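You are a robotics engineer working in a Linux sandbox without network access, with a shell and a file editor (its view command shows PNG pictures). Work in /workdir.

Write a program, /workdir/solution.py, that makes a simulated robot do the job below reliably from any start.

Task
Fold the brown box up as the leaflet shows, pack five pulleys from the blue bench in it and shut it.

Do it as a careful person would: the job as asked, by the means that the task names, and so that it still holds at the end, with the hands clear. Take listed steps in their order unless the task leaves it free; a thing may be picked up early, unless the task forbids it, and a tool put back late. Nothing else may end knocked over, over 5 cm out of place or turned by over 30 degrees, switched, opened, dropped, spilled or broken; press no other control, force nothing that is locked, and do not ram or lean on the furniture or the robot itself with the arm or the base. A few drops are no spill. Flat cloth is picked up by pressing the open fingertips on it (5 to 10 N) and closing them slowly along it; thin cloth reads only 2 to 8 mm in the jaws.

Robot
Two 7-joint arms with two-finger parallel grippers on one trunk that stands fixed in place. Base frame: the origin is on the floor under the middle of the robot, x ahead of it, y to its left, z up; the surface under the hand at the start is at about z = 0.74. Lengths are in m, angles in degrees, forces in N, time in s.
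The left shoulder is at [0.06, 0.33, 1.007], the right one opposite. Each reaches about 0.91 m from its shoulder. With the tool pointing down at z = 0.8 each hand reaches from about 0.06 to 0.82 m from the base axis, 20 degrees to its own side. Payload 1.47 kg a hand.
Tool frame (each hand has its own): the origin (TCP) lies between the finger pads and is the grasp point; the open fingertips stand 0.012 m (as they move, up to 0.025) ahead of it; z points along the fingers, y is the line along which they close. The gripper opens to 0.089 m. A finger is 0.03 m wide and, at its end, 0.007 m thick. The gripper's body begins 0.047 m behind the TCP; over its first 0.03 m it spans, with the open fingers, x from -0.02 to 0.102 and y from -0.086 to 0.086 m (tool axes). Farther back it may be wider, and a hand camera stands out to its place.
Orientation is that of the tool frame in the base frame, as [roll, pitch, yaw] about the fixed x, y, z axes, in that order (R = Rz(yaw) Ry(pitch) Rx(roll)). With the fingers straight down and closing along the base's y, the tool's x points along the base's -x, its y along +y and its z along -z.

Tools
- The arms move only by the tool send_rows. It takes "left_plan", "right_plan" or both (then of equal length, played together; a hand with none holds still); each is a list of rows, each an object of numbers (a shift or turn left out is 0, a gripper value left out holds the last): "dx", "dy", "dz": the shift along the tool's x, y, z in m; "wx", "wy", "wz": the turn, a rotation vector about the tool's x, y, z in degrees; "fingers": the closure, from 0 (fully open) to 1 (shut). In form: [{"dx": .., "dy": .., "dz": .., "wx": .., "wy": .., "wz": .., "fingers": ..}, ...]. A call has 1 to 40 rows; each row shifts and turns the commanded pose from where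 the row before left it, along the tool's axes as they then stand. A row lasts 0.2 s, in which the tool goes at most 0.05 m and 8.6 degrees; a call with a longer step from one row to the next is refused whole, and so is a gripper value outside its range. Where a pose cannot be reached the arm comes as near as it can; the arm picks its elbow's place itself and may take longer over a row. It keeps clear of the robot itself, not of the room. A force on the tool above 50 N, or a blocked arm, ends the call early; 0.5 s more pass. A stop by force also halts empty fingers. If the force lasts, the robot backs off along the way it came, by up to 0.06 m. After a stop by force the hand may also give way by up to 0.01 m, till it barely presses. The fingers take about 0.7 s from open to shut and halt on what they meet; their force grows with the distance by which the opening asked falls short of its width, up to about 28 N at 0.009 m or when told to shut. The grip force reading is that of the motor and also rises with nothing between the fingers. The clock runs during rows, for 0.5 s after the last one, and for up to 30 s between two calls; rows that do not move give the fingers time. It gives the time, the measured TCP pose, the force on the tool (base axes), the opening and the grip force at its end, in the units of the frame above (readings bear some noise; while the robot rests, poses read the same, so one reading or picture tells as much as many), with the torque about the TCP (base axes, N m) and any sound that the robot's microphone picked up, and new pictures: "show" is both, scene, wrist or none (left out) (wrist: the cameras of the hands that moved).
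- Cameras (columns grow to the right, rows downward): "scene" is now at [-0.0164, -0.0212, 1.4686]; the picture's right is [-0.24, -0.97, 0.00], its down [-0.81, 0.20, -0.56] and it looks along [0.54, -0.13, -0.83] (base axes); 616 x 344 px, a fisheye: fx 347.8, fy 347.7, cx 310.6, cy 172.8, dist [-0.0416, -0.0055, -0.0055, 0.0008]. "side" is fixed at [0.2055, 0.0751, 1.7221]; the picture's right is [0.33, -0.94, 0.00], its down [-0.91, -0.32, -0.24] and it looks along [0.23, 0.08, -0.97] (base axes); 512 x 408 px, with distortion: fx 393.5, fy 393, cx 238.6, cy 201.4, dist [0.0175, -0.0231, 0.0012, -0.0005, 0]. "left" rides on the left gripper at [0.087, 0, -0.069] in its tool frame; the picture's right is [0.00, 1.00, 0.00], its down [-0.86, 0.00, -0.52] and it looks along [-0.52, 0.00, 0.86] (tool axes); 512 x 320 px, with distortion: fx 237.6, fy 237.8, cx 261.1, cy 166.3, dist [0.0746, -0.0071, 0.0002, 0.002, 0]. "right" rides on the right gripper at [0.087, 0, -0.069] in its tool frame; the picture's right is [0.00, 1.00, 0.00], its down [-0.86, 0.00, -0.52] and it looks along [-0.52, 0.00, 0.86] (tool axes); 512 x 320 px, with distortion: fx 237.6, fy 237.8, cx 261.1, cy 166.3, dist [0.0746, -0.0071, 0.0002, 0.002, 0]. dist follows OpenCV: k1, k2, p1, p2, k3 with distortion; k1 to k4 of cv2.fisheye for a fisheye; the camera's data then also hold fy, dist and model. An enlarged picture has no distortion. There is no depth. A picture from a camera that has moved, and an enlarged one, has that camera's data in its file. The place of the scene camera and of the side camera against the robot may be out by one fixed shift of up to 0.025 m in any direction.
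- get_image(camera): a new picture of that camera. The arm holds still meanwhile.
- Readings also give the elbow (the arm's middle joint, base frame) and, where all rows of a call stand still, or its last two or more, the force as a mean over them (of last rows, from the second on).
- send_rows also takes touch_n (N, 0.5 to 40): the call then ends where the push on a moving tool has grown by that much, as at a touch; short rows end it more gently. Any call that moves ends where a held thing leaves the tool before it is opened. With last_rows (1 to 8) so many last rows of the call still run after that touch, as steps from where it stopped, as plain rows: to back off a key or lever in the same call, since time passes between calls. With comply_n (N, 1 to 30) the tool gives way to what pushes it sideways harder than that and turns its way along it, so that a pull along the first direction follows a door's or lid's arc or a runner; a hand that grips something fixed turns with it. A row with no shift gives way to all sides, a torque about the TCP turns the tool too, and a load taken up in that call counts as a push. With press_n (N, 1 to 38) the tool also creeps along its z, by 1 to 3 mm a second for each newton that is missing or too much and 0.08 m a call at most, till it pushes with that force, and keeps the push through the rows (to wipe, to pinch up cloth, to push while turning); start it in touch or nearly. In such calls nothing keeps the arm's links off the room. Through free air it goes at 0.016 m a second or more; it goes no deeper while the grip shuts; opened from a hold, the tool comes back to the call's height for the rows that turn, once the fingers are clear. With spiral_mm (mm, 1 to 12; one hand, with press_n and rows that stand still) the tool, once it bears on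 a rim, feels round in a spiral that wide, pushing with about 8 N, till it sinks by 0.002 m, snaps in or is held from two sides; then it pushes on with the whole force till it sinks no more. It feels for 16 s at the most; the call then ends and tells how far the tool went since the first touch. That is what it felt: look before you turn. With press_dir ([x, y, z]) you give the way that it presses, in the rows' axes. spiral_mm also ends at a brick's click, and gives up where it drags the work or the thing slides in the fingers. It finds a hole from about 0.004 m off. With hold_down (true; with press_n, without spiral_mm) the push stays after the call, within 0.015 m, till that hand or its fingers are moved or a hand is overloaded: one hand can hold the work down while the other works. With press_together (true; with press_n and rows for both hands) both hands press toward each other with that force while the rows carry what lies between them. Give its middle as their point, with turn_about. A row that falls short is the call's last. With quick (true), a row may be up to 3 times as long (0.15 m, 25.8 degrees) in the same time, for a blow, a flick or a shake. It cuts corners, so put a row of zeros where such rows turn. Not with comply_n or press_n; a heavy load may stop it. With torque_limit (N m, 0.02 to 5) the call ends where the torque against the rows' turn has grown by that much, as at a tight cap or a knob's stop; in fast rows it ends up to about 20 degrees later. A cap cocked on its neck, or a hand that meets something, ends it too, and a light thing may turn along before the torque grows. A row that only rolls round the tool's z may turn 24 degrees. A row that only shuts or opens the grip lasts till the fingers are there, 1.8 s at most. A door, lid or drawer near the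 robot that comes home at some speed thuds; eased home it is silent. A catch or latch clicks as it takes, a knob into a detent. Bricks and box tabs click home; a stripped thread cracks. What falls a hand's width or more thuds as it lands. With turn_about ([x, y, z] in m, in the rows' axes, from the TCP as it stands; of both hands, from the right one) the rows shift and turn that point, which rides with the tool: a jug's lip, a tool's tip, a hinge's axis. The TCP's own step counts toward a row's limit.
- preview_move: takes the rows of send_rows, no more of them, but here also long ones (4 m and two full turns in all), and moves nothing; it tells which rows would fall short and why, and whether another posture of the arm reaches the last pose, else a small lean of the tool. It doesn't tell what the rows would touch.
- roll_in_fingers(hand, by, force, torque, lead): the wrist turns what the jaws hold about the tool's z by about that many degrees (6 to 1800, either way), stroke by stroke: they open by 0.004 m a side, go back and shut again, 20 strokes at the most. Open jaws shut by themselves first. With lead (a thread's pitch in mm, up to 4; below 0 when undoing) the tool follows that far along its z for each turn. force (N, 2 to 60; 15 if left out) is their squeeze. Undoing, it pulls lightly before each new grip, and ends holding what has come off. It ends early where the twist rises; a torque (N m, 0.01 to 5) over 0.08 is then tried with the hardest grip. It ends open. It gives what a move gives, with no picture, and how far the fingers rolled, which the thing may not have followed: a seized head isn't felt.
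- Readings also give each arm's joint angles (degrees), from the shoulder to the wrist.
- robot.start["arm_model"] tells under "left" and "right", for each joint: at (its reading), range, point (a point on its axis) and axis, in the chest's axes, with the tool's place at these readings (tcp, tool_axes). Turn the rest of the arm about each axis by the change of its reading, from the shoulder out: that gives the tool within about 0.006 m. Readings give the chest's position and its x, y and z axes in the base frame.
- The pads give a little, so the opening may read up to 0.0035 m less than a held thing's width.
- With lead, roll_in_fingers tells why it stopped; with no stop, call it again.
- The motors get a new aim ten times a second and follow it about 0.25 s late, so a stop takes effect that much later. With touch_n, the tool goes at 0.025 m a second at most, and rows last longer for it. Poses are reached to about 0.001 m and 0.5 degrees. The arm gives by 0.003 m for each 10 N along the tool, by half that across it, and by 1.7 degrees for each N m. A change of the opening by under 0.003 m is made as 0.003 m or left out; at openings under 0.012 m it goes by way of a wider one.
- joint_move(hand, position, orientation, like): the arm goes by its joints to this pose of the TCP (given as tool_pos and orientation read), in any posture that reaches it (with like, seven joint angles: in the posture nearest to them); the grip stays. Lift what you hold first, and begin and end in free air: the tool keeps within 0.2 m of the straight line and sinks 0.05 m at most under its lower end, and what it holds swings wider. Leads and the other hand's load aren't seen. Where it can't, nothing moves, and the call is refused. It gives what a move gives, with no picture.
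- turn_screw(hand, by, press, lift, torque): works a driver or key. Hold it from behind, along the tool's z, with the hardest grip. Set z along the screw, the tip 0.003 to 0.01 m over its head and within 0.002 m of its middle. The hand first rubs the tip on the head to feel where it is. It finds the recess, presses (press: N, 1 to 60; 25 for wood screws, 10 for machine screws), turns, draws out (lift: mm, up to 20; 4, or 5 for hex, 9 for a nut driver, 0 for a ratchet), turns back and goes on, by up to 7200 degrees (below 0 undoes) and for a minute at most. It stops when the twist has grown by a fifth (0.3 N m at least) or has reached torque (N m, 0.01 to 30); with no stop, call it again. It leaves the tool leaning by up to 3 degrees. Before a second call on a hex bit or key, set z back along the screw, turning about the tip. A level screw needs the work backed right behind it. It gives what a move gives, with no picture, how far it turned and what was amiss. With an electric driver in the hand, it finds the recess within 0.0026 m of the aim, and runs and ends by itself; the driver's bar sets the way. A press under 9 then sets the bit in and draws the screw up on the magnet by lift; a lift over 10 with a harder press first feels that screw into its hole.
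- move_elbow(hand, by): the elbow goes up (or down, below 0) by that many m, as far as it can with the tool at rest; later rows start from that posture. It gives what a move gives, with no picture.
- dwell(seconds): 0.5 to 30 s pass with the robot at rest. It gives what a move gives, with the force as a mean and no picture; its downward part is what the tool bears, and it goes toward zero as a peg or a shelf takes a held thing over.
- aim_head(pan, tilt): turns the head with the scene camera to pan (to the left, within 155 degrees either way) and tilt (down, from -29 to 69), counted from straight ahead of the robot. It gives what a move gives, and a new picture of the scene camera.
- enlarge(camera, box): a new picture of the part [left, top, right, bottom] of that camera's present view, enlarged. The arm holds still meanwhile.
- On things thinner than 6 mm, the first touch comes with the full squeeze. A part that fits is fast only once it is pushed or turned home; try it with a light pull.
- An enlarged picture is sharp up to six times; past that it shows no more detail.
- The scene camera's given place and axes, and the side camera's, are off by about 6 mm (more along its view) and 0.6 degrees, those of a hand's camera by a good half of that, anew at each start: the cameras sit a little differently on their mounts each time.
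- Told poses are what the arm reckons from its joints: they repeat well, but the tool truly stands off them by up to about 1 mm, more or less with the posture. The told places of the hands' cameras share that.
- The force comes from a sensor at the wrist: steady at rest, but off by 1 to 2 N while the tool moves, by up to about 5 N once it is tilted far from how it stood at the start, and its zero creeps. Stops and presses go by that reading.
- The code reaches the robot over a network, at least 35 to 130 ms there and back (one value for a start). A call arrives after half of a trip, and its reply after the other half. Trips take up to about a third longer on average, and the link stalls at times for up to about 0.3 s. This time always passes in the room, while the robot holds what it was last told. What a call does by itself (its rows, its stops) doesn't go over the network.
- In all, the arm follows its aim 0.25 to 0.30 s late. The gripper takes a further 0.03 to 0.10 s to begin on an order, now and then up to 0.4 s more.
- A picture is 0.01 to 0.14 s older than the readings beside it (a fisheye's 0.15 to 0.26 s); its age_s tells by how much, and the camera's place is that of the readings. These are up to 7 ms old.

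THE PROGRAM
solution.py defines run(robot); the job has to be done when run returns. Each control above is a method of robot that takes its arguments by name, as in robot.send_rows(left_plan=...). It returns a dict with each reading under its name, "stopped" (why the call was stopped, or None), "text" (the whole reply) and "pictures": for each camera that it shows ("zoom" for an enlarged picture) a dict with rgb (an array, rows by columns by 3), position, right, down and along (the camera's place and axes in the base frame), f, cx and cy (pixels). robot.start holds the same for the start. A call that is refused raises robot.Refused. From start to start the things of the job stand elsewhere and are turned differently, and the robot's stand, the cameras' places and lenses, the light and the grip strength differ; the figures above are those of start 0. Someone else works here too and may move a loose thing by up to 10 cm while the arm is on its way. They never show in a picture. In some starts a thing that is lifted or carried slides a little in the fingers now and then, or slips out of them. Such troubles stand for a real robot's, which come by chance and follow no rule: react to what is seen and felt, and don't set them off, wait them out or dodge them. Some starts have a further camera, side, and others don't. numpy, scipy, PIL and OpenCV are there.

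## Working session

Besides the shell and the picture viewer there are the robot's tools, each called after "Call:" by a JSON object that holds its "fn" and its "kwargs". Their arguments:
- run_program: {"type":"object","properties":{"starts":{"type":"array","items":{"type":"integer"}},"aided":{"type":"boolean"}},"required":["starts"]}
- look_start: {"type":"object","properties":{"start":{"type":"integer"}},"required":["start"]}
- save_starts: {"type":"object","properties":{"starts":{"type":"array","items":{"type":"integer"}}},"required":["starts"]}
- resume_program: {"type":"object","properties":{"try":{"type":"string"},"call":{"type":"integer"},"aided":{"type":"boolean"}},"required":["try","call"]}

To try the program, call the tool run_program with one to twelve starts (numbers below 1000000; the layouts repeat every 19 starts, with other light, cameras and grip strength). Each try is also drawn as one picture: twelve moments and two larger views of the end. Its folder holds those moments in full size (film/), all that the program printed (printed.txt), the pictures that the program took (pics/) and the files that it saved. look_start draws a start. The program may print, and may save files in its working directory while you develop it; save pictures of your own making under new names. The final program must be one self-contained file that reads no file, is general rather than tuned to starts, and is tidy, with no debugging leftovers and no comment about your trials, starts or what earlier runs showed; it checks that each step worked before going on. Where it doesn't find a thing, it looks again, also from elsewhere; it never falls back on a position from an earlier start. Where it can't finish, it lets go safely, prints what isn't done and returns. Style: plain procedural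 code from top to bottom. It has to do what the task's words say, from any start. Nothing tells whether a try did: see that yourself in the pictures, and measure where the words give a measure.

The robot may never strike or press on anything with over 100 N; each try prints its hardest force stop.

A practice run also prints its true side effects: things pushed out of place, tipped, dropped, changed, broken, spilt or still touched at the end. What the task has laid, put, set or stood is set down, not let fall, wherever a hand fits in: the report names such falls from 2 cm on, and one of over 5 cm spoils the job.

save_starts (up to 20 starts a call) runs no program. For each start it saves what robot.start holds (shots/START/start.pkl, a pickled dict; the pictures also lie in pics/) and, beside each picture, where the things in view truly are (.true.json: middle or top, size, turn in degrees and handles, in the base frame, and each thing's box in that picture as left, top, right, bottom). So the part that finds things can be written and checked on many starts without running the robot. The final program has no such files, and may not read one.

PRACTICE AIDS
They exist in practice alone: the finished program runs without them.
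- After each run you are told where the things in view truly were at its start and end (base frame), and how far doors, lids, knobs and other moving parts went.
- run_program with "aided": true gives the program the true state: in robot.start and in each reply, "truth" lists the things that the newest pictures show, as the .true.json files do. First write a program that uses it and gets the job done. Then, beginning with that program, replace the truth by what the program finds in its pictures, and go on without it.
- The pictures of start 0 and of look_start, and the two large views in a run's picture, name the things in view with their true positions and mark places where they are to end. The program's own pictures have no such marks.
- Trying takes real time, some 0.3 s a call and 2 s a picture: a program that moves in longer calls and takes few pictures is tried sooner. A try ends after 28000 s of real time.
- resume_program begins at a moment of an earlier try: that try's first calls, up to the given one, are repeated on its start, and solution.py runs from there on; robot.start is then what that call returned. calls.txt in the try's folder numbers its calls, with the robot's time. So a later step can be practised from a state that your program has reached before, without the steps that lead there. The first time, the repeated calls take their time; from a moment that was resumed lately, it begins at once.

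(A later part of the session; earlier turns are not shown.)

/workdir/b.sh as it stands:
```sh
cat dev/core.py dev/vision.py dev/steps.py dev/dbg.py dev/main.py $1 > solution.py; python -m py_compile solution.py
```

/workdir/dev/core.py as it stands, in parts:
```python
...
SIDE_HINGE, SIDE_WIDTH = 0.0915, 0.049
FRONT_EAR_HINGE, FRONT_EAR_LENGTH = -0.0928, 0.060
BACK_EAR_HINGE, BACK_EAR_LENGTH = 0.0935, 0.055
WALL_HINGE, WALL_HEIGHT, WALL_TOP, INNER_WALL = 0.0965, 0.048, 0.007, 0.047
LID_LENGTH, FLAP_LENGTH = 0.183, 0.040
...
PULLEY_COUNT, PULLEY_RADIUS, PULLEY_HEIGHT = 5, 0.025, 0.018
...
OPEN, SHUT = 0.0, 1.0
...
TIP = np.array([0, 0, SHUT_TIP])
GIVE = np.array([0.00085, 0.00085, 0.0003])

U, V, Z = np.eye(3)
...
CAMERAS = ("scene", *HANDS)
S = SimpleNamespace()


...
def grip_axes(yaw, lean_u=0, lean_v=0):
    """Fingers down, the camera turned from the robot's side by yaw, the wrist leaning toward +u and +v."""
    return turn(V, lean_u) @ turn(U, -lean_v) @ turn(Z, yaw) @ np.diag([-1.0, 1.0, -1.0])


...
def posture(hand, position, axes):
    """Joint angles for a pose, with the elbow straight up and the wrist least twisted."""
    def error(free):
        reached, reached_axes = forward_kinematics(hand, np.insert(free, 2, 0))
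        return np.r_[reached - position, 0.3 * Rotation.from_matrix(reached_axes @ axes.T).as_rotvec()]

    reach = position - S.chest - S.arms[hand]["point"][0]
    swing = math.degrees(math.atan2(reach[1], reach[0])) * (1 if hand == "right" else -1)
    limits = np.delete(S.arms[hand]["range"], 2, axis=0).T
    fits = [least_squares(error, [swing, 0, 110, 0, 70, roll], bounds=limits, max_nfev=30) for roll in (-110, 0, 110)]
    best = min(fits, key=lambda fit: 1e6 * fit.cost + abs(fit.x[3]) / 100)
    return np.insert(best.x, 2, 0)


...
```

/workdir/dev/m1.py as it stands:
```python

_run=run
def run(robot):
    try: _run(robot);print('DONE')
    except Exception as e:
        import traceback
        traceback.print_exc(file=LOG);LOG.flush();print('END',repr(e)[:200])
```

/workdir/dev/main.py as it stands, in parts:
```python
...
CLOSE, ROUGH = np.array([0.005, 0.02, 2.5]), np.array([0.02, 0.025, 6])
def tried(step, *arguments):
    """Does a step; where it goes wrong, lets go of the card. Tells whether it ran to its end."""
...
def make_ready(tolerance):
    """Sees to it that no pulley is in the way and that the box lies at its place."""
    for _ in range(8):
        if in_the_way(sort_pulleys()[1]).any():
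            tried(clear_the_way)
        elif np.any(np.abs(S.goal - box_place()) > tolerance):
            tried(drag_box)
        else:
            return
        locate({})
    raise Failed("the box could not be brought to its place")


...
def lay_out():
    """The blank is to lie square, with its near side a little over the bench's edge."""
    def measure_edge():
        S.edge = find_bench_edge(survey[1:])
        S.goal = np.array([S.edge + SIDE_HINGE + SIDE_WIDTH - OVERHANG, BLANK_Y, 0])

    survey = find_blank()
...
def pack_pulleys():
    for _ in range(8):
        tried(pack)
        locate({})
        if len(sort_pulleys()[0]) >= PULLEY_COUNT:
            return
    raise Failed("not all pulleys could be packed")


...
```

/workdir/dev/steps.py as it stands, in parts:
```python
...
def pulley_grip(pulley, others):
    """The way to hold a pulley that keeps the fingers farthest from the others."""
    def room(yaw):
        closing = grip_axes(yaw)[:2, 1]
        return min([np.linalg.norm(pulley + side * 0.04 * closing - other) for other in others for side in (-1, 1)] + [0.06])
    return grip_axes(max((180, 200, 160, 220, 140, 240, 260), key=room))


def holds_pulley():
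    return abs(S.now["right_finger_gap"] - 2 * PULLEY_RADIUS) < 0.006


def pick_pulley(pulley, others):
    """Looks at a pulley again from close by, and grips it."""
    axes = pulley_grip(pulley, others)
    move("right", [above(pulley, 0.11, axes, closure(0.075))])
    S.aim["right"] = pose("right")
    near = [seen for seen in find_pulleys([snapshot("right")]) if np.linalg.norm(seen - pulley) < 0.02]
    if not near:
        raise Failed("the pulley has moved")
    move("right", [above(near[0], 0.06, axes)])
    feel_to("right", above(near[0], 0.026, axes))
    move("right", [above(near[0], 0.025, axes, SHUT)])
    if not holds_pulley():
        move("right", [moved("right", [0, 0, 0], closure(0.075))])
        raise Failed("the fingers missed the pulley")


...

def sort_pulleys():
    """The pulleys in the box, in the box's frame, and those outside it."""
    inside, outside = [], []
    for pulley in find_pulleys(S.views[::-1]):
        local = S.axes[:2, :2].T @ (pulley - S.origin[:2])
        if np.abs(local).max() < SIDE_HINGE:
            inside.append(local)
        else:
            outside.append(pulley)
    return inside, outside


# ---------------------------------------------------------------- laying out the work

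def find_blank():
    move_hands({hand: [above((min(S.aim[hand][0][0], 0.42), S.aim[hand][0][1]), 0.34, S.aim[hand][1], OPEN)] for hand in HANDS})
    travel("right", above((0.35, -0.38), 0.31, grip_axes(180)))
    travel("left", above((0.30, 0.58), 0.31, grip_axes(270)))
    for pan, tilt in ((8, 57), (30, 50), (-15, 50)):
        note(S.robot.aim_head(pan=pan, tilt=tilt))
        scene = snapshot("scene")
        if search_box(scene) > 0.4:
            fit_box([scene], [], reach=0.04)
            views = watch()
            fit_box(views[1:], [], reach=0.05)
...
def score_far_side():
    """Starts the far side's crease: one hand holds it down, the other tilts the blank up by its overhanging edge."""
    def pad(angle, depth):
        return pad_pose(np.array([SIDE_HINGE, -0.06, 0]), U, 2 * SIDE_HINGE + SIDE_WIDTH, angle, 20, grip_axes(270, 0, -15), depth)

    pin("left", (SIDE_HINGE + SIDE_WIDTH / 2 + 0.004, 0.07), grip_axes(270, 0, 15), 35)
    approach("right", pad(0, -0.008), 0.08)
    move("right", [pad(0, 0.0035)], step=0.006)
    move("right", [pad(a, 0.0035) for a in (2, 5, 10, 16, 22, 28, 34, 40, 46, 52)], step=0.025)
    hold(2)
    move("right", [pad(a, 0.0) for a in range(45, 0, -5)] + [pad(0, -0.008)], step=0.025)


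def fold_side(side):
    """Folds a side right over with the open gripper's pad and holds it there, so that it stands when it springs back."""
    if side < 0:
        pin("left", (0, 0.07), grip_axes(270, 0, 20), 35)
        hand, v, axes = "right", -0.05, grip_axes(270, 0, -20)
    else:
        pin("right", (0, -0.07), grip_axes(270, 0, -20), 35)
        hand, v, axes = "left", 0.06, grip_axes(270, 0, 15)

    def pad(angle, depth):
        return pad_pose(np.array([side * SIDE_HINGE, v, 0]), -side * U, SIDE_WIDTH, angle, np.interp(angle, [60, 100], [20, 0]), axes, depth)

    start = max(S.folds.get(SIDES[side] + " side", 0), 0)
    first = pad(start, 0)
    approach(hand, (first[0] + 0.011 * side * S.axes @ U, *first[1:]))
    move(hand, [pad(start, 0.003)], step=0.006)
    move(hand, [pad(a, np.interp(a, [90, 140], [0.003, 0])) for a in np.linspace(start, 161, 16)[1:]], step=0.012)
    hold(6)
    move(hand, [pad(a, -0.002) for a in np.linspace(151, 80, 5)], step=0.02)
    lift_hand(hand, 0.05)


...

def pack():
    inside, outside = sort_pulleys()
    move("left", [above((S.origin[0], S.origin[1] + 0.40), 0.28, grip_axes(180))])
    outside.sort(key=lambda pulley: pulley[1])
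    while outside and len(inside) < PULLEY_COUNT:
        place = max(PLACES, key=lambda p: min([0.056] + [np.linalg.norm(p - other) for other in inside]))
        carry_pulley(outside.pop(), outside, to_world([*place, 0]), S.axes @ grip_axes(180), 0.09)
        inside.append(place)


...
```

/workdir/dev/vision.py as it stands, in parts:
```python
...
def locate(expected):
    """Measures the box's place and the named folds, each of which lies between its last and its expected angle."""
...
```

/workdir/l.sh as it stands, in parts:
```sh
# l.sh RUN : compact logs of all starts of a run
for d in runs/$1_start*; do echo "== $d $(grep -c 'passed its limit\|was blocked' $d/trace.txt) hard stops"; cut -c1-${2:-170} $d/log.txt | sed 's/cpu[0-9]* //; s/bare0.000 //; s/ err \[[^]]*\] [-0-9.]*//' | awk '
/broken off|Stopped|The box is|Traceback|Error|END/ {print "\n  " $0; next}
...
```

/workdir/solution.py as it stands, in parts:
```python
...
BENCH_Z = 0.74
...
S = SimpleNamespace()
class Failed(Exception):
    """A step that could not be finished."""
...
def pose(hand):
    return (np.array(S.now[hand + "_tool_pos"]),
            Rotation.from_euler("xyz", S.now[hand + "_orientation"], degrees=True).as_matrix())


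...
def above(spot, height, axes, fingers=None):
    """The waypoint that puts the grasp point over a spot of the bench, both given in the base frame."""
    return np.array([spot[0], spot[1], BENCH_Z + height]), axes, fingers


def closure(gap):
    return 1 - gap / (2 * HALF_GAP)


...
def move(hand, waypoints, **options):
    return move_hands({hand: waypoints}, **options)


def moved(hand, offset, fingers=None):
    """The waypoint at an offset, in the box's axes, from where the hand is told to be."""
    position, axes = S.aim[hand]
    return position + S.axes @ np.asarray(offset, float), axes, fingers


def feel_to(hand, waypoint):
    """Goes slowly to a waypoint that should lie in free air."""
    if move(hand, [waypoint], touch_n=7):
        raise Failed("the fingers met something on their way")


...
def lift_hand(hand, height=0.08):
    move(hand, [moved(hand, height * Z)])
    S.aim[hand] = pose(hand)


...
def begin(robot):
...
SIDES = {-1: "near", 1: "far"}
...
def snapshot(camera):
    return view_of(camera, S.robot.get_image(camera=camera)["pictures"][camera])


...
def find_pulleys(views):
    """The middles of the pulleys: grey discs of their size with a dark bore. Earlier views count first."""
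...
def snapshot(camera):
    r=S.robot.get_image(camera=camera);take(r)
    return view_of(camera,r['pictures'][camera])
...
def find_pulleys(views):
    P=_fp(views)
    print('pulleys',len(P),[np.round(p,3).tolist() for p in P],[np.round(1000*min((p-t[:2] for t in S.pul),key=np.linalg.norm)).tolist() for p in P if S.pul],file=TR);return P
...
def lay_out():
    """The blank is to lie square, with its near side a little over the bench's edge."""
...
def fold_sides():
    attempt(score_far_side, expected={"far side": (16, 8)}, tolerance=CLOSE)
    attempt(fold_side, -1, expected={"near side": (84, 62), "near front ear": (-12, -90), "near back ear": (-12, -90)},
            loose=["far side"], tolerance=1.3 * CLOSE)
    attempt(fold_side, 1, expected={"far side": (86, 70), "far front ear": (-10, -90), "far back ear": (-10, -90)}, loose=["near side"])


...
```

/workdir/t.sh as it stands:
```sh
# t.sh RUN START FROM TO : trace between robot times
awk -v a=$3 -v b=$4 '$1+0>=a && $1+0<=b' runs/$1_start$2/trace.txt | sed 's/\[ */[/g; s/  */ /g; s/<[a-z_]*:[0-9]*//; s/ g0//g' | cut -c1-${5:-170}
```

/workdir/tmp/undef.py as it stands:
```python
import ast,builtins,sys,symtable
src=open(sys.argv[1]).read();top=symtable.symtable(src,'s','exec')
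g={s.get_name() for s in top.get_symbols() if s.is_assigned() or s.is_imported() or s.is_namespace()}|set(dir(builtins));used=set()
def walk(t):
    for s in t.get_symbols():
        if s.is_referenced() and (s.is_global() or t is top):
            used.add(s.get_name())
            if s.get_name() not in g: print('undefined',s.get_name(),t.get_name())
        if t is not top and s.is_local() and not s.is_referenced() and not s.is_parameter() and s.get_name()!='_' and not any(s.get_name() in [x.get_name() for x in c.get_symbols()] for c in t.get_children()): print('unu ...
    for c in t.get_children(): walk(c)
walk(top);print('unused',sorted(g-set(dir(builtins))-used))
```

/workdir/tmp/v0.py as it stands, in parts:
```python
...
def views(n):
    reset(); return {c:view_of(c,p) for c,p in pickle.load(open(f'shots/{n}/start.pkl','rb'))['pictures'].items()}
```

```bash
cd /workdir && python - <<'E'
p='dev/steps.py';s=open(p).read()
s=s.replace('''    move("right", [pad(0, 0.0035)], step=0.006)
    move("right", [pad(a, 0.0035) for a in (2, 5, 10, 16, 22, 28, 34, 40, 46, 52)], step=0.025)''','''    move("right", [pad(0, 0.007)], step=0.006)
    move("right", [pad(a, 0.007) for a in (1, 2, 5, 10, 16, 22, 28, 34, 40, 46, 52)], step=0.025)''')
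s=s.replace('''    start = max(S.folds.get(SIDES[side] + " side", 0), 0)
''','''    start, bite = max(S.folds.get(SIDES[side] + " side", 0), 0), 0.0055 if side < 0 else 0.003
''')
s=s.replace('''    move(hand, [pad(start, 0.003)], step=0.006)
    move(hand, [pad(a, np.interp(a, [90, 140], [0.003, 0])) for a in''','''    move(hand, [pad(start, bite)], step=0.006)
    move(hand, [pad(a, np.interp(a, [30, 90, 140], [bite, 0.003, 0])) for a in''')
old=s[s.index('def pick_pulley('):s.index('def sort_pulleys():')]
new='''def reach_for_pulley(pulley, others):
    """Looks at a pulley again from close by, and takes the open fingers down round it."""
    axes = pulley_grip(pulley, others)
    move("right", [above(pulley, 0.11, axes, closure(0.075))])
    S.aim["right"] = pose("right")
    near = [seen for seen in find_pulleys([snapshot("right")]) if np.linalg.norm(seen - pulley) < 0.02]
    if not near:
        raise Failed("the pulley has moved")
    move("right", [above(near[0], 0.06, axes)])
    feel_to("right", above(near[0], 0.0255, axes))


def lower_pulley():
    """Goes straight down until the pulley touches, the last of the way very slowly."""
    position, axes = S.aim["right"]
    if not move("right", [above(position, 0.034, axes)], step=0.004, touch_n=3):
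        move("right", [above(position, 0.019, axes)], step=0.0012, touch_n=3)


def carry_pulley(pulley, others, spot, axes, height):
    """Takes a pulley at a height to a spot and sets it down there, or else back where it lay."""
    reach_for_pulley(pulley, others)
    home, home_axes = S.aim["right"]
    try:
        move("right", [(home, home_axes, closure(gap)) for gap in (0.058, 0.053, 0.048, 0.043, 0)])
        if not holds_pulley():
            raise Failed("the fingers missed the pulley")
        move("right", [above(home, height, home_axes), above(spot, height, axes)])
        if not holds_pulley():
            raise Failed("the pulley slipped out")
        lower_pulley()
        if holds_pulley() and pose("right")[0][2] > BENCH_Z + 0.045:
            raise Failed("the pulley met something on its way down")
    except Failed:
        if holds_pulley():
            with suppress(Failed):
                move("right", [above(S.aim["right"][0], height, S.aim["right"][1]), above(home, height, home_axes)])
            lower_pulley()
        raise
    finally:
        move("right", [moved("right", [0, 0, 0], closure(0.06))])
        lift_hand("right")


'''
s=s.replace(old,new)
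open(p,'w').write(s)
E
cat > dev/m3.py <<'E'

def run(robot):
    begin(robot)
    lay_out()
    fold_sides()
E
sh b.sh dev/m3.py; python tmp/undef.py solution.py
```

```text
unused local first move_hands
unused local position swing
unused local axes swing
unused local error posture
unused local swing posture
unused local limits posture
unused local first edge_samples
unused local span fit_box
unused local faces fit_box
unused local points errors
unused local x watch
unused local ys watch
unused local closing room
unused ['BACK_EAR_LENGTH', 'FRONT_EAR_LENGTH', 'GIVE', 'os', 'probe', 'resume', 'run']
```

Call:
{"fn": "run_program", "kwargs": {"starts": [47,37,42], "aided": true}}

```text
start 47: the program ran to its end; ended at 231 s after 140 calls; force stops 0; side effects: none; picture: runs/058_start47/film.png
truly, at the start (base frame, m): brown box middle [0.494, 0.332, 0.741], turned -33.0 degrees; pulley middle [0.418, -0.083, 0.749], turned -64.0 degrees; brown box inside top [0.495, 0.334, 0.743], turned -33.0 degrees; pulley middle [0.5, 0.044, 0.749], turned -42.0 degrees; pulley middle [0.591, -0.047, 0.749], turned -4.0 degrees; pulley middle [0.508, -0.101, 0.749], turned -32.0 degrees; pulley middle [0.392, 0.065, 0.749], turned -96.0 degrees; brown box left front ear middle [0.33, 0.293, 0.741], turned to -0.0 degrees (shut 90.0, open 0.0); brown box front wall middle [0.428, 0.231, 0.741], turned to -0.0 degrees (shut 90.0, open 0.0); brown box wall top middle [0.413, 0.208, 0.741], turned to -0.0 degrees (shut 90.0, open 0.0); brown box inner wall middle [0.398, 0.186, 0.741], turned to 0.0 degrees (shut 90.0, open 0.0); brown box left side middle [0.397, 0.396, 0.741], turned to 0.0 degrees (shut 90.0, open 0.0); brown box right front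 ear middle [0.523, 0.167, 0.741], turned to -0.0 degrees (shut 90.0, open 0.0); brown box right side middle [0.591, 0.269, 0.741], turned to 0.0 degrees (shut 90.0, open 0.0); brown box left back ear middle [0.463, 0.496, 0.741], turned to 0.0 degrees (shut 90.0, open 0.0); brown box back wall middle [0.56, 0.433, 0.741], turned to -0.0 degrees (shut 90.0, open 0.0)
truly, at the end (base frame, m): brown box middle [0.451, 0.184, 0.741], turned 0.0 degrees; pulley middle [0.363, -0.143, 0.749], turned -97.0 degrees; brown box inside top [0.451, 0.185, 0.743], turned 0.0 degrees; pulley middle [0.588, -0.127, 0.749], turned -83.0 degrees; pulley middle [0.524, -0.184, 0.749], turned 15.0 degrees; pulley middle [0.508, -0.101, 0.749], turned -32.0 degrees; pulley middle [0.418, -0.083, 0.749], turned -64.0 degrees; brown box right front ear middle [0.55, 0.062, 0.765], turned to -11.7 degrees (shut 90.0, open 0.0); brown box right back ear middle [0.55, 0.303, 0.765], turned to -11.7 degrees (shut 90.0, open 0.0); brown box right lid wing middle [0.557, 0.423, 0.743], turned to 1.4 degrees (shut 90.0, open 0.0); brown box inner wall middle [0.451, 0.009, 0.742], turned to -0.0 degrees (shut 90.0, open 0.0); brown box wall top middle [0.451, 0.035, 0.742], turned to 0.1 degrees (shut 90.0, open 0.0); brown box lid middle [0.451, 0.42, 0.743], turned to -1.7 degrees (shut 90.0, open 0.0); brown box front wall middle [0.451, 0.063, 0.742], turned to 0.0 degrees (shut 90.0, open 0.0); brown box back wall middle [0.451, 0.304, 0.742], turned to 1.5 degrees (shut 90.0, open 0.0); brown box left front ear middle [0.352, 0.062, 0.765], turned to -11.2 degrees (shut 90.0, open 0.0)
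truly, parts that move: brown box left front ear turns from 90 (shut) to 0 (open) degrees: -0 at the start, -26.9 to -0 on the way, -11.2 at the end; brown box front wall turns from 90 (shut) to 0 (open) degrees: -0 at the start, -0 to 0.5 on the way, 0 at the end; brown box wall top turns from 90 (shut) to 0 (open) degrees: -0 at the start, -0 to 0.2 on the way, 0.1 at the end; brown box inner wall turns from 90 (shut) to 0 (open) degrees: 0 at the start, 0 to 0 on the way, -0 at the end; brown box left side turns from 90 (shut) to 0 (open) degrees: 0 at the start, 0 to 145.8 on the way, 85 at the end; brown box right front ear turns from 90 (shut) to 0 (open) degrees: -0 at the start, -27.9 to -0 on the way, -11.7 at the end; brown box right side turns from 90 (shut) to 0 (open) degrees: 0 at the start, 0 to 146.6 on the way, 85.3 at the end; brown box left back ear turns from 90 (shut) to 0 (open) degrees: 0 at the start, -26.9 to 0.5 on the way, -11.2 at the end

start 37: the program ran to its end; ended at 256 s after 150 calls; force stops 0; side effects: none; picture: runs/058_start37/film.png
truly, at the start (base frame, m): brown box middle [0.593, 0.267, 0.741], turned 22.0 degrees; pulley middle [0.455, -0.042, 0.749], turned 13.0 degrees; brown box inside top [0.592, 0.269, 0.743], turned 22.0 degrees; pulley middle [0.549, -0.019, 0.749], turned -35.0 degrees; pulley middle [0.474, -0.149, 0.749], turned -44.0 degrees; pulley middle [0.633, -0.019, 0.749], turned -7.0 degrees; pulley middle [0.47, 0.067, 0.749], turned -88.0 degrees; brown box left back ear middle [0.441, 0.336, 0.741], turned to 0.0 degrees (shut 90.0, open 0.0); brown box left side middle [0.486, 0.224, 0.741], turned to 0.0 degrees (shut 90.0, open 0.0); brown box back wall middle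 [0.548, 0.379, 0.741], turned to -0.0 degrees (shut 90.0, open 0.0); brown box left lid wing middle [0.406, 0.45, 0.741], turned to 0.0 degrees (shut 90.0, open 0.0); brown box lid middle [0.505, 0.487, 0.741], turned to 0.0 degrees (shut 90.0, open 0.0); brown box left front ear middle [0.531, 0.111, 0.741], turned to -0.0 degrees (shut 90.0, open 0.0); brown box front wall middle [0.638, 0.155, 0.741], turned to -0.0 degrees (shut 90.0, open 0.0); brown box right back ear middle [0.656, 0.422, 0.741], turned to 0.0 degrees (shut 90.0, open 0.0); brown box right side middle [0.701, 0.31, 0.741], turned to 0.0 degrees (shut 90.0, open 0.0)
truly, at the end (base frame, m): brown box middle [0.501, 0.181, 0.741], turned 1.0 degrees; pulley middle [0.546, -0.108, 0.749], turned -49.0 degrees; brown box inside top [0.501, 0.183, 0.743], turned 1.0 degrees; pulley middle [0.623, -0.15, 0.749], turned -75.0 degrees; pulley middle [0.545, -0.195, 0.749], turned -47.0 degrees; pulley middle [0.412, -0.094, 0.749], turned 13.0 degrees; pulley middle [0.474, -0.149, 0.749], turned -44.0 degrees; brown box right front ear middle [0.602, 0.061, 0.765], turned to -11.0 degrees (shut 90.0, open 0.0); brown box inner wall middle [0.504, 0.006, 0.742], turned to -0.0 degrees (shut 90.0, open 0.0); brown box wall top middle [0.504, 0.033, 0.742], turned to 0.1 degrees (shut 90.0, open 0.0); brown box right back ear middle [0.597, 0.303, 0.765], turned to -11.0 degrees (shut 90.0, open 0.0); brown box right lid wing middle [0.602, 0.422, 0.744], turned to 1.4 degrees (shut 90.0, open 0.0); brown box front wall middle [0.503, 0.06, 0.742], turned to 0.0 degrees (shut 90.0, open 0.0); brown box lid middle [0.496, 0.417, 0.743], turned to -2.0 degrees (shut 90.0, open 0.0); brown box left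 front ear middle [0.404, 0.057, 0.765], turned to -12.2 degrees (shut 90.0, open 0.0); brown box back wall middle [0.498, 0.302, 0.742], turned to 2.0 degrees (shut 90.0, open 0.0)
truly, parts that move: brown box left back ear turns from 90 (shut) to 0 (open) degrees: 0 at the start, -27.9 to 0.8 on the way, -12.2 at the end; brown box left side turns from 90 (shut) to 0 (open) degrees: 0 at the start, 0 to 146.7 on the way, 85.7 at the end; brown box back wall turns from 90 (shut) to 0 (open) degrees: -0 at the start, -0 to 19.5 on the way, 2 at the end; brown box left lid wing turns from 90 (shut) to 0 (open) degrees: 0 at the start, 0 to 0.1 on the way, 0.1 at the end; brown box lid turns from 90 (shut) to 0 (open) degrees: 0 at the start, -2 to 0 on the way, -2 at the end; brown box left front ear turns from 90 (shut) to 0 (open) degrees: -0 at the start, -27.9 to -0 on the way, -12.2 at the end; brown box front wall turns from 90 (shut) to 0 (open) degrees: -0 at the start, -0 to 0.4 on the way, 0 at the end; brown box right back ear turns from 90 (shut) to 0 (open) degrees: 0 at the start, -27.3 to 1.8 on the way, -11 at the end

start 42: the program ran to its end; ended at 230 s after 140 calls; force stops 0; side effects: none; picture: runs/058_start42/film.png
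truly, at the start (base frame, m): brown box middle [0.424, 0.21, 0.741], turned -1.0 degrees; pulley middle [0.277, -0.018, 0.749], turned -105.0 degrees; brown box inside top [0.424, 0.211, 0.743], turned -1.0 degrees; pulley middle [0.285, -0.103, 0.749], turned -59.0 degrees; pulley middle [0.547, -0.024, 0.749], turned 3.0 degrees; pulley middle [0.4, -0.025, 0.749], turned -40.0 degrees; pulley middle [0.471, -0.128, 0.749], turned 12.0 degrees; brown box right back ear middle [0.541, 0.328, 0.741], turned to 0.0 degrees (shut 90.0, open 0.0); leaflet middle [0.701, 0.302, 0.873], turned -78.0 degrees; brown box back wall middle [0.426, 0.33, 0.741], turned to -0.0 degrees (shut 90.0, open 0.0); brown box right lid wing middle [0.534, 0.447, 0.741], turned to 0.0 degrees (shut 90.0, open 0.0); brown box lid middle [0.428, 0.446, 0.741], turned to 0.0 degrees (shut 90.0, open 0.0); brown box right side middle [0.54, 0.208, 0.741], turned to 0.0 degrees (shut 90.0, open 0.0); brown box left back ear middle [0.31, 0.332, 0.741], turned to 0.0 degrees (shut 90.0, open 0.0); brown box left lid wing middle [0.322, 0.451, 0.741], turned to 0.0 degrees (shut 90.0, open 0.0); brown box lid flap middle [0.429, 0.557, 0.741], turned to 0.0 degrees (shut 90.0, open 0.0)
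truly, at the end (base frame, m): brown box middle [0.343, 0.18, 0.741], turned 1.0 degrees; pulley middle [0.374, -0.11, 0.749], turned -46.0 degrees; brown box inside top [0.343, 0.182, 0.743], turned 1.0 degrees; pulley middle [0.405, -0.19, 0.749], turned 0.0 degrees; pulley middle [0.549, -0.09, 0.749], turned 3.0 degrees; pulley middle [0.285, -0.103, 0.749], turned -59.0 degrees; pulley middle [0.471, -0.128, 0.749], turned 12.0 degrees; brown box right front ear middle [0.444, 0.059, 0.765], turned to -11.9 degrees (shut 90.0, open 0.0); brown box right back ear middle [0.441, 0.301, 0.765], turned to -11.9 degrees (shut 90.0, open 0.0); brown box right lid wing middle [0.446, 0.421, 0.743], turned to 1.4 degrees (shut 90.0, open 0.0); brown box inner wall middle [0.345, 0.005, 0.742], turned to -0.0 degrees (shut 90.0, open 0.0); brown box wall top middle [0.345, 0.032, 0.742], turned to 0.1 degrees (shut 90.0, open 0.0); brown box lid middle [0.341, 0.416, 0.743], turned to -2.0 degrees (shut 90.0, open 0.0); brown box front wall middle [0.345, 0.059, 0.742], turned to 0.0 degrees (shut 90.0, open 0.0); brown box back wall middle [0.342, 0.301, 0.742], turned to 1.9 degrees (shut 90.0, open 0.0); brown box left front ear middle [0.244, 0.057, 0.765], turned to -14.3 degrees (shut 90.0, open 0.0)
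truly, parts that move: brown box right back ear turns from 90 (shut) to 0 (open) degrees: 0 at the start, -27.9 to 1.9 on the way, -11.9 at the end; brown box back wall turns from 90 (shut) to 0 (open) degrees: -0 at the start, -0 to 19.9 on the way, 1.9 at the end; brown box right lid wing turns from 90 (shut) to 0 (open) degrees: 0 at the start, 0 to 4.7 on the way, 1.4 at the end; brown box lid turns from 90 (shut) to 0 (open) degrees: 0 at the start, -2 to 0 on the way, -2 at the end; brown box right side turns from 90 (shut) to 0 (open) degrees: 0 at the start, -0.1 to 146.6 on the way, 85.5 at the end; brown box left back ear turns from 90 (shut) to 0 (open) degrees: 0 at the start, -33 to 0.8 on the way, -14.3 at the end; brown box left lid wing turns from 90 (shut) to 0 (open) degrees: 0 at the start, 0 to 0 on the way, 0 at the end; brown box lid flap turns from 90 (shut) to 0 (open) degrees: 0 at the start, 0 to 0 on the way, 0 at the end
```

```bash
cd /workdir && for s in 47 37 42; do grep "far_side\|fold_side\|broken\|END" runs/058_start$s/log.txt | sed 's/cpu[0-9]* bare[0-9.]* //' | cut -c1-120;  grep " score_far_side:80[89]\| fold_side:8[23]" runs/058_start$s/trace.txt | sed 's/\[ */[/g; s/  */ /g; s/<tried:[0-9]* l \[[^]]*\] F\[[^]]*\] g[0-9]*//; s/ g89//' | head -7 | tail -6; done; grep "lower_pulley\|carry_pulley" runs/058_start47/trace.txt | sed 's/\[ */[/g; s/  */ /g; s/<[a-z_]*:[0-9]*//; s/ l \[[^]]*\] F\[[^]]*\] g[0-9]*//' | cut -c1-100 | head -6
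```

```text
score_far_side t154 box [448. 182.] -0.0 err [0.  0.1] -0.0 fs=16/5
fold_side(-1,) t192 box [450. 181.] -0.0 err [-0.7 -0. ] -0.0 ns=85/85 nfe=-11/-11 nbe=-11/-11 fs=15/15
fold_side(1,) t231 box [450. 183.] 0.0 err [-0.2 -0.8] 0.0 ns=84/85 fs=82/85 ffe=-9/-12 fbe=1/-12
139.9 score_far_side:809 r [-100.1 -43.9 -6.3] F[-0. 0.6 0.5] 
168.1 fold_side:830 r [-104.1 -35. 67.4] F[-0.1 0.5 0.9] 
171.4 fold_side:830 r [-103.4 -32.9 -1.9] F[0.3 0.6 0.8] 
172.6 fold_side:831 r [-87.7 -32.4 -0.9] F[-0.6 -0. 0.4] 
176.2 fold_side:832 r [-14.8 -30.4 16.5] F[-5.5 -3.2 14.3] g90 
185.3 fold_side:834 r [-55.1 -32.7 38.1] F[0.1 0.5 0.7] 
score_far_side t177 box [497. 180.] 1.0 err [-0.7  0.5] -0.0 fs=15/5
fold_side(-1,) t216 box [499. 180.] 0.9 err [-0.4  0.5] -0.1 ns=83/86 nfe=-11/-12 nbe=-12/-12 fs=14/15
fold_side(1,) t256 box [500. 180.] 1.1 err [-0.2 -0.1] 0.1 ns=81/86 fs=85/85 ffe=-11/-11 fbe=-11/-11
162.5 score_far_side:809 r [-100.1 -44. -6.9] F[-0.4 0.8 -0.3] 
191.7 fold_side:830 r [-102.5 -34.6 67.1] F[-0.4 0.6 -0.4] 
195.2 fold_side:830 r [-104.2 -33.2 -2.7] F[-0.3 0.7 -0.4] 
196.6 fold_side:831 r [-88.7 -32.7 -0.2] F[-3. 0.4 -1.4] 
200.2 fold_side:832 r [-14.3 -31.7 16.8] F[-6.6 -5.2 15.5] 
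208.7 fold_side:834 r [-55.7 -33.1 38.9] F[-0.4 0.3 -0.7] 
score_far_side t150 box [341. 180.] 0.6 err [-0.5  1.5] -0.4 fs=15/5
fold_side(-1,) t189 box [342. 180.] 0.6 err [-0.1  1.3] -0.4 ns=86/86 nfe=-13/-14 nbe=-14/-14 fs=15/15
fold_side(1,) t229 box [343. 180.] 0.8 err [0.2 0.3] -0.2 ns=84/86 fs=86/86 ffe=2/-12 fbe=-13/-12
135.8 score_far_side:809 r [-100.2 -44.5 -6.1] F[0.6 -0.1 0.2] 
165.4 fold_side:830 r [-102.5 -34.8 66.5] F[-0. -0.1 -0.1] 
168.8 fold_side:830 r [-102.6 -33.3 -2. ] F[-0. -0.3 0.5] 
170.1 fold_side:831 r [-89.8 -33.3 -0.3] F[-3.3 -1.4 0.1] 
173.7 fold_side:832 r [-18.2 -31.7 14.6] F[-7.6 -5.3 16.1] g90 
182.2 fold_side:834 r [-56.7 -33.3 38.3] F[-0. -0.5 -0.4] 
17.9 reach_for_pulley:653 r [61.3 -280. 85.3] F[-0. -0.1 0.2] g76 
19.7 reach_for_pulley:658 r [59.7 -280.5 35.7] F[-0.1 -0.1 0.3] g76 
21.7 reach_for_pulley:659 r [59.5 -280.1 0.7] F[-0.1 0. 0.3] g76 
24.1 carry_pulley:674 r [59.8 -280. 1.1] F[-0.1 -0.1 0.4] g49 
25.8 carry_pulley:677 r [151.4 -474. 30. ] F[-0.1 -0.1 -0.2] g49 
27.6 lower_pulley:665 r [150.9 -473.4 8.7] F[0. -0.2 -0.3] g49 
```

```bash
cd /workdir && python - <<'E'
p='dev/core.py';s=open(p).read()
s='''"""Folds the brown box in the leaflet's order, packs the five pulleys in it and shuts it.

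The card springs back to about 0.6 of a fold, so each crease is first started and then folded far past square.
After each step a model of the blank is fitted to the cameras' pictures, and a step that did not work is done again.
"""
'''+s
s=s.replace('''FRONT_EAR_HINGE, FRONT_EAR_LENGTH = -0.0928, 0.060
BACK_EAR_HINGE, BACK_EAR_LENGTH = 0.0935, 0.055
''','''FRONT_EAR_HINGE, BACK_EAR_HINGE = -0.0928, 0.0935
''')
s=s.replace('GIVE = np.array([0.00085, 0.00085, 0.0003])\n','')
s=s.replace('    swing = math.degrees(math.atan2','    azimuth = math.degrees(math.atan2').replace('[swing, 0, 110, 0, 70, roll]','[azimuth, 0, 110, 0, 70, roll]')
s=s.replace('S = SimpleNamespace()\n','S = SimpleNamespace()  # The robot, its last readings and what is known of the box; see begin().\n')
open(p,'w').write(s)
p='dev/steps.py';s=open(p).read()
s=s.replace('''    return inside, outside


# ---------------------------------------------------------------- laying''','''    return inside, outside


def look_for_pulleys():
    """Adds views from other places, as long as a pulley is missing."""
    x, y = S.origin[:2]
    for spot in ((x - 0.05, -0.25), (x + 0.1, -0.25), (x + 0.1, y - 0.2), (x, y - 0.05)):
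        if sum(map(len, sort_pulleys())) >= PULLEY_COUNT:
            return
        move("right", [above(spot, 0.22, grip_axes(180, -15), OPEN)])
        S.aim["right"] = pose("right")
        S.views.append(snapshot("right"))


# ---------------------------------------------------------------- laying''')
s=s.replace('''def pack():
    inside, outside = sort_pulleys()
    move("left", [above((S.origin[0], S.origin[1] + 0.40), 0.28, grip_axes(180))])
''','''def pack():
    move("left", [above((S.origin[0], S.origin[1] + 0.40), 0.28, grip_axes(180))])
    look_for_pulleys()
    inside, outside = sort_pulleys()
''')
open(p,'w').write(s)
p='dev/main.py';s=open(p).read()
s=s.replace('''    measure_edge()
    make_ready(2 * ROUGH)
''','''    measure_edge()
    tried(look_for_pulleys)
    make_ready(2 * ROUGH)
''')
s=s.replace('''        tried(pack)
        locate({})
        if len''','''        tried(pack)
        locate({})
        tried(look_for_pulleys)
        if len''')
open(p,'w').write(s)
p='dev/steps.py';s=open(p).read()
s=s.replace('''    look_for_pulleys()
    inside, outside = sort_pulleys()
    outside.sort''','''    inside, outside = sort_pulleys()
    outside.sort''')
open(p,'w').write(s)
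p='dev/main.py';s=open(p).read()
s=s.replace('''    for _ in range(8):
        tried(pack)
        locate({})
        tried(look_for_pulleys)
        if len(sort_pulleys()[0]) >= PULLEY_COUNT:
            return
''','''    for _ in range(8):
        tried(look_for_pulleys)
        if len(sort_pulleys()[0]) >= PULLEY_COUNT:
            return
        tried(pack)
        locate({})
''')
open(p,'w').write(s)
E
cat dev/core.py dev/vision.py dev/steps.py dev/main.py > tmp/final.py; python tmp/undef.py tmp/final.py | tail -1; sh b.sh dev/m1.py; sed -n '/^def pack_pulleys/,/^def shut_box/p' dev/main.py
```

```text
unused ['run']
def pack_pulleys():
    for _ in range(8):
        tried(look_for_pulleys)
        if len(sort_pulleys()[0]) >= PULLEY_COUNT:
            return
        tried(pack)
        locate({})
    raise Failed("not all pulleys could be packed")


def shut_box():
```

Call:
{"fn": "run_program", "kwargs": {"starts": [60,61,62,63,64,65,66,67,68,69,70,71], "aided": false}}

```text
start 60: the program ran to its end; ended at 978 s after 520 calls; force stops 0; side effects: none; picture: runs/059_start60/film.png
truly, at the start (base frame, m): brown box middle [0.555, 0.212, 0.741], turned -15.0 degrees; pulley middle [0.607, -0.08, 0.749], turned 10.0 degrees; brown box inside top [0.556, 0.213, 0.743], turned -15.0 degrees; pulley middle [0.509, -0.114, 0.749], turned -42.0 degrees; pulley middle [0.416, -0.206, 0.749], turned -55.0 degrees; pulley middle [0.53, -0.204, 0.749], turned 10.0 degrees; pulley middle [0.381, -0.046, 0.749], turned -108.0 degrees; brown box left front ear middle [0.412, 0.123, 0.741], turned to -0.0 degrees (shut 90.0, open 0.0); brown box left side middle [0.444, 0.242, 0.741], turned to 0.0 degrees (shut 90.0, open 0.0);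 brown box front wall middle [0.524, 0.095, 0.741], turned to -0.0 degrees (shut 90.0, open 0.0); brown box wall top middle [0.517, 0.069, 0.741], turned to -0.0 degrees (shut 90.0, open 0.0); brown box inner wall middle [0.51, 0.043, 0.741], turned to 0.0 degrees (shut 90.0, open 0.0); brown box left back ear middle [0.475, 0.358, 0.741], turned to 0.0 degrees (shut 90.0, open 0.0); brown box back wall middle [0.586, 0.328, 0.741], turned to -0.0 degrees (shut 90.0, open 0.0); brown box right front ear middle [0.635, 0.064, 0.741], turned to -0.0 degrees (shut 90.0, open 0.0); brown box right side middle [0.667, 0.182, 0.741], turned to 0.0 degrees (shut 90.0, open 0.0)
truly, at the end (base frame, m): brown box middle [0.447, 0.123, 0.741], turned 0.0 degrees; pulley middle [0.447, 0.127, 0.752], turned -105.0 degrees; brown box inside top [0.447, 0.125, 0.743], turned 0.0 degrees; pulley middle [0.398, 0.167, 0.752], turned 15.0 degrees; pulley middle [0.495, 0.168, 0.752], turned -22.0 degrees; pulley middle [0.495, 0.085, 0.752], turned 12.0 degrees; pulley middle [0.398, 0.084, 0.752], turned -54.0 degrees; brown box wall top middle [0.448, 0.029, 0.789], turned to 91.9 degrees (shut 90.0, open 0.0); brown box right front ear middle [0.51, 0.03, 0.766], turned to 89.6 degrees (shut 90.0, open 0.0); brown box right back ear middle [0.512, 0.217, 0.766], turned to 89.4 degrees (shut 90.0, open 0.0); brown box front wall middle [0.448, 0.026, 0.766], turned to 89.4 degrees (shut 90.0, open 0.0); brown box lid flap middle [0.448, 0.038, 0.768], turned to 86.5 degrees (shut 90.0, open 0.0); brown box inner wall middle [0.448, 0.033, 0.766], turned to 87.2 degrees (shut 90.0, open 0.0); brown box back wall middle [0.447, 0.221, 0.766], turned to 87.4 degrees (shut 90.0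, open 0.0); brown box left front ear middle [0.385, 0.029, 0.766], turned to 89.6 degrees (shut 90.0, open 0.0); brown box left back ear middle [0.383, 0.216, 0.765], turned to 89.4 degrees (shut 90.0, open 0.0)
truly, parts that move: brown box left front ear turns from 90 (shut) to 0 (open) degrees: -0 at the start, -31.3 to 152.1 on the way, 89.6 at the end; brown box left side turns from 90 (shut) to 0 (open) degrees: 0 at the start, 0 to 147.6 on the way, 90 at the end; brown box front wall turns from 90 (shut) to 0 (open) degrees: -0 at the start, -0.2 to 90.6 on the way, 89.4 at the end; brown box wall top turns from 90 (shut) to 0 (open) degrees: -0 at the start, -0 to 97.2 on the way, 91.9 at the end; brown box inner wall turns from 90 (shut) to 0 (open) degrees: 0 at the start, -0.1 to 109.9 on the way, 87.2 at the end; brown box left back ear turns from 90 (shut) to 0 (open) degrees: 0 at the start, -31.2 to 153.6 on the way, 89.4 at the end; brown box back wall turns from 90 (shut) to 0 (open) degrees: -0 at the start, -0 to 89.5 on the way, 87.4 at the end; brown box right front ear turns from 90 (shut) to 0 (open) degrees: -0 at the start, -26.6 to 152.7 on the way, 89.6 at the end
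The box is folded, packed and shut.
DONE

start 61: the program ran to its end; ended at 881 s after 474 calls; force stops 0; side effects: none; picture: runs/059_start61/film.png
truly, at the start (base frame, m): brown box middle [0.424, 0.209, 0.741], turned -1.0 degrees; pulley middle [0.277, -0.018, 0.749], turned -105.0 degrees; brown box inside top [0.424, 0.211, 0.743], turned -1.0 degrees; pulley middle [0.285, -0.103, 0.749], turned -59.0 degrees; pulley middle [0.547, -0.024, 0.749], turned 3.0 degrees; pulley middle [0.4, -0.025, 0.749], turned -40.0 degrees; pulley middle [0.471, -0.128, 0.749], turned 12.0 degrees; brown box left side middle [0.308, 0.211, 0.741], turned to 0.0 degrees (shut 90.0, open 0.0); brown box inner wall middle [0.421, 0.034, 0.741], turned to 0.0 degrees (shut 90.0, open 0.0); brown box front wall middle [0.422, 0.089, 0.741], turned to -0.0 degrees (shut 90.0, open 0.0); brown box back wall middle [0.426, 0.33, 0.741], turned to -0.0 degrees (shut 90.0, open 0.0); brown box right side middle [0.54, 0.208, 0.741], turned to 0.0 degrees (shut 90.0, open 0.0); brown box wall top middle [0.422, 0.061, 0.741], turned to -0.0 degrees (shut 90.0, open 0.0); brown box left back ear middle [0.311, 0.331, 0.741], turned to 0.0 degrees (shut 90.0, open 0.0); brown box left front ear middle [0.307, 0.089, 0.741], turned to -0.0 degrees (shut 90.0, open 0.0); brown box right back ear middle [0.541, 0.328, 0.741], turned to 0.0 degrees (shut 90.0, open 0.0)
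truly, at the end (base frame, m): brown box middle [0.349, 0.12, 0.741], turned 0.0 degrees; pulley middle [0.299, 0.164, 0.752], turned -105.0 degrees; brown box inside top [0.349, 0.122, 0.743], turned 0.0 degrees; pulley middle [0.3, 0.081, 0.752], turned -79.0 degrees; pulley middle [0.347, 0.125, 0.752], turned 5.0 degrees; pulley middle [0.394, 0.166, 0.752], turned -59.0 degrees; pulley middle [0.396, 0.083, 0.752], turned 13.0 degrees; brown box wall top middle [0.349, 0.027, 0.789], turned to 90.8 degrees (shut 90.0, open 0.0); brown box right front ear middle [0.412, 0.027, 0.766], turned to 89.6 degrees (shut 90.0, open 0.0); brown box right back ear middle [0.413, 0.214, 0.766], turned to 89.4 degrees (shut 90.0, open 0.0); brown box front wall middle [0.349, 0.023, 0.766], turned to 89.4 degrees (shut 90.0, open 0.0); brown box lid flap middle [0.349, 0.035, 0.769], turned to 86.7 degrees (shut 90.0, open 0.0); brown box inner wall middle [0.349, 0.03, 0.766], turned to 88.4 degrees (shut 90.0, open 0.0); brown box back wall middle [0.349, 0.218, 0.766], turned to 87.4 degrees (shut 90.0, open 0.0); brown box left front ear middle [0.287, 0.027, 0.765], turned to 89.6 degrees (shut 90.0, open 0.0); brown box lid middle [0.349, 0.127, 0.789], turned to 93.0 degrees (shut 90.0, open 0.0)
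truly, parts that move: brown box left side turns from 90 (shut) to 0 (open) degrees: 0 at the start, 0 to 150.2 on the way, 90.2 at the end; brown box inner wall turns from 90 (shut) to 0 (open) degrees: 0 at the start, 0 to 107 on the way, 88.4 at the end; brown box front wall turns from 90 (shut) to 0 (open) degrees: -0 at the start, -0.1 to 90.6 on the way, 89.4 at the end; brown box back wall turns from 90 (shut) to 0 (open) degrees: -0 at the start, -0 to 89.9 on the way, 87.4 at the end; brown box right side turns from 90 (shut) to 0 (open) degrees: 0 at the start, -0.1 to 146.4 on the way, 89.3 at the end; brown box wall top turns from 90 (shut) to 0 (open) degrees: -0 at the start, -0 to 97.3 on the way, 90.8 at the end; brown box left back ear turns from 90 (shut) to 0 (open) degrees: 0 at the start, -42.2 to 157.2 on the way, 89.4 at the end; brown box left front ear turns from 90 (shut) to 0 (open) degrees: -0 at the start, -42.2 to 153.1 on the way, 89.6 at the end
The box is folded, packed and shut.
DONE

start 62: the program ran to its end; ended at 921 s after 505 calls; force stops 0; side effects: none; picture: runs/059_start62/film.png
truly, at the start (base frame, m): brown box middle [0.516, 0.236, 0.741], turned 8.0 degrees; pulley middle [0.511, -0.056, 0.749], turned -33.0 degrees; brown box inside top [0.516, 0.238, 0.743], turned 8.0 degrees; pulley middle [0.63, -0.045, 0.749], turned -23.0 degrees; pulley middle [0.403, -0.162, 0.749], turned -40.0 degrees; pulley middle [0.595, -0.16, 0.749], turned -51.0 degrees; pulley middle [0.412, -0.067, 0.749], turned -58.0 degrees; brown box right side middle [0.631, 0.253, 0.741], turned to 0.0 degrees (shut 90.0, open 0.0); brown box front wall middle [0.533, 0.117, 0.741], turned to -0.0 degrees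 (shut 90.0, open 0.0); brown box wall top middle [0.537, 0.09, 0.741], turned to -0.0 degrees (shut 90.0, open 0.0); brown box right front ear middle [0.648, 0.132, 0.741], turned to -0.0 degrees (shut 90.0, open 0.0); brown box back wall middle [0.499, 0.356, 0.741], turned to -0.0 degrees (shut 90.0, open 0.0); brown box left side middle [0.402, 0.22, 0.741], turned to 0.0 degrees (shut 90.0, open 0.0); brown box right back ear middle [0.614, 0.372, 0.741], turned to 0.0 degrees (shut 90.0, open 0.0); brown box inner wall middle [0.541, 0.063, 0.741], turned to 0.0 degrees (shut 90.0, open 0.0); brown box left front ear middle [0.419, 0.099, 0.741], turned to -0.0 degrees (shut 90.0, open 0.0)
truly, at the end (base frame, m): brown box middle [0.45, 0.119, 0.741], turned 0.0 degrees; pulley middle [0.451, 0.122, 0.752], turned -82.0 degrees; brown box inside top [0.45, 0.121, 0.743], turned 0.0 degrees; pulley middle [0.497, 0.081, 0.752], turned 6.0 degrees; pulley middle [0.401, 0.081, 0.752], turned -51.0 degrees; pulley middle [0.401, 0.165, 0.752], turned -120.0 degrees; brown box wall top middle [0.449, 0.025, 0.789], turned to 91.0 degrees (shut 90.0, open 0.0); brown box right front ear middle [0.512, 0.025, 0.766], turned to 89.6 degrees (shut 90.0, open 0.0); brown box right back ear middle [0.515, 0.212, 0.766], turned to 89.4 degrees (shut 90.0, open 0.0); brown box front wall middle [0.449, 0.022, 0.766], turned to 89.4 degrees (shut 90.0, open 0.0); brown box lid flap middle [0.449, 0.034, 0.768], turned to 86.6 degrees (shut 90.0, open 0.0); brown box inner wall middle [0.449, 0.029, 0.766], turned to 88.2 degrees (shut 90.0, open 0.0); brown box back wall middle [0.45, 0.217, 0.766], turned to 87.4 degrees (shut 90.0, open 0.0); brown box left front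 ear middle [0.387, 0.026, 0.765], turned to 89.6 degrees (shut 90.0, open 0.0); brown box left back ear middle [0.386, 0.213, 0.765], turned to 89.4 degrees (shut 90.0, open 0.0); brown box lid middle [0.45, 0.126, 0.789], turned to 93.1 degrees (shut 90.0, open 0.0)
truly, parts that move: brown box right side turns from 90 (shut) to 0 (open) degrees: 0 at the start, -0.1 to 145.7 on the way, 89.3 at the end; brown box front wall turns from 90 (shut) to 0 (open) degrees: -0 at the start, -0.2 to 90.6 on the way, 89.4 at the end; brown box wall top turns from 90 (shut) to 0 (open) degrees: -0 at the start, -0 to 97.3 on the way, 91 at the end; brown box right front ear turns from 90 (shut) to 0 (open) degrees: -0 at the start, -26.5 to 151.8 on the way, 89.6 at the end; brown box back wall turns from 90 (shut) to 0 (open) degrees: -0 at the start, -0 to 90.1 on the way, 87.4 at the end; brown box left side turns from 90 (shut) to 0 (open) degrees: 0 at the start, 0 to 149.2 on the way, 90.1 at the end; brown box right back ear turns from 90 (shut) to 0 (open) degrees: 0 at the start, -26.4 to 152.2 on the way, 89.4 at the end; brown box inner wall turns from 90 (shut) to 0 (open) degrees: 0 at the start, 0 to 109.6 on the way, 88.2 at the end
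clear_the_way was broken off: right hand out of reach, approached as far as the arm can: row 5 (row 5: the arm is stretched; short by 0.039 m and 2.0 degrees)
The box is folded, packed and shut.
DONE

start 63: the program ran to its end; ended at 911 s after 486 calls; force stops 0; side effects: none; picture: runs/059_start63/film.png
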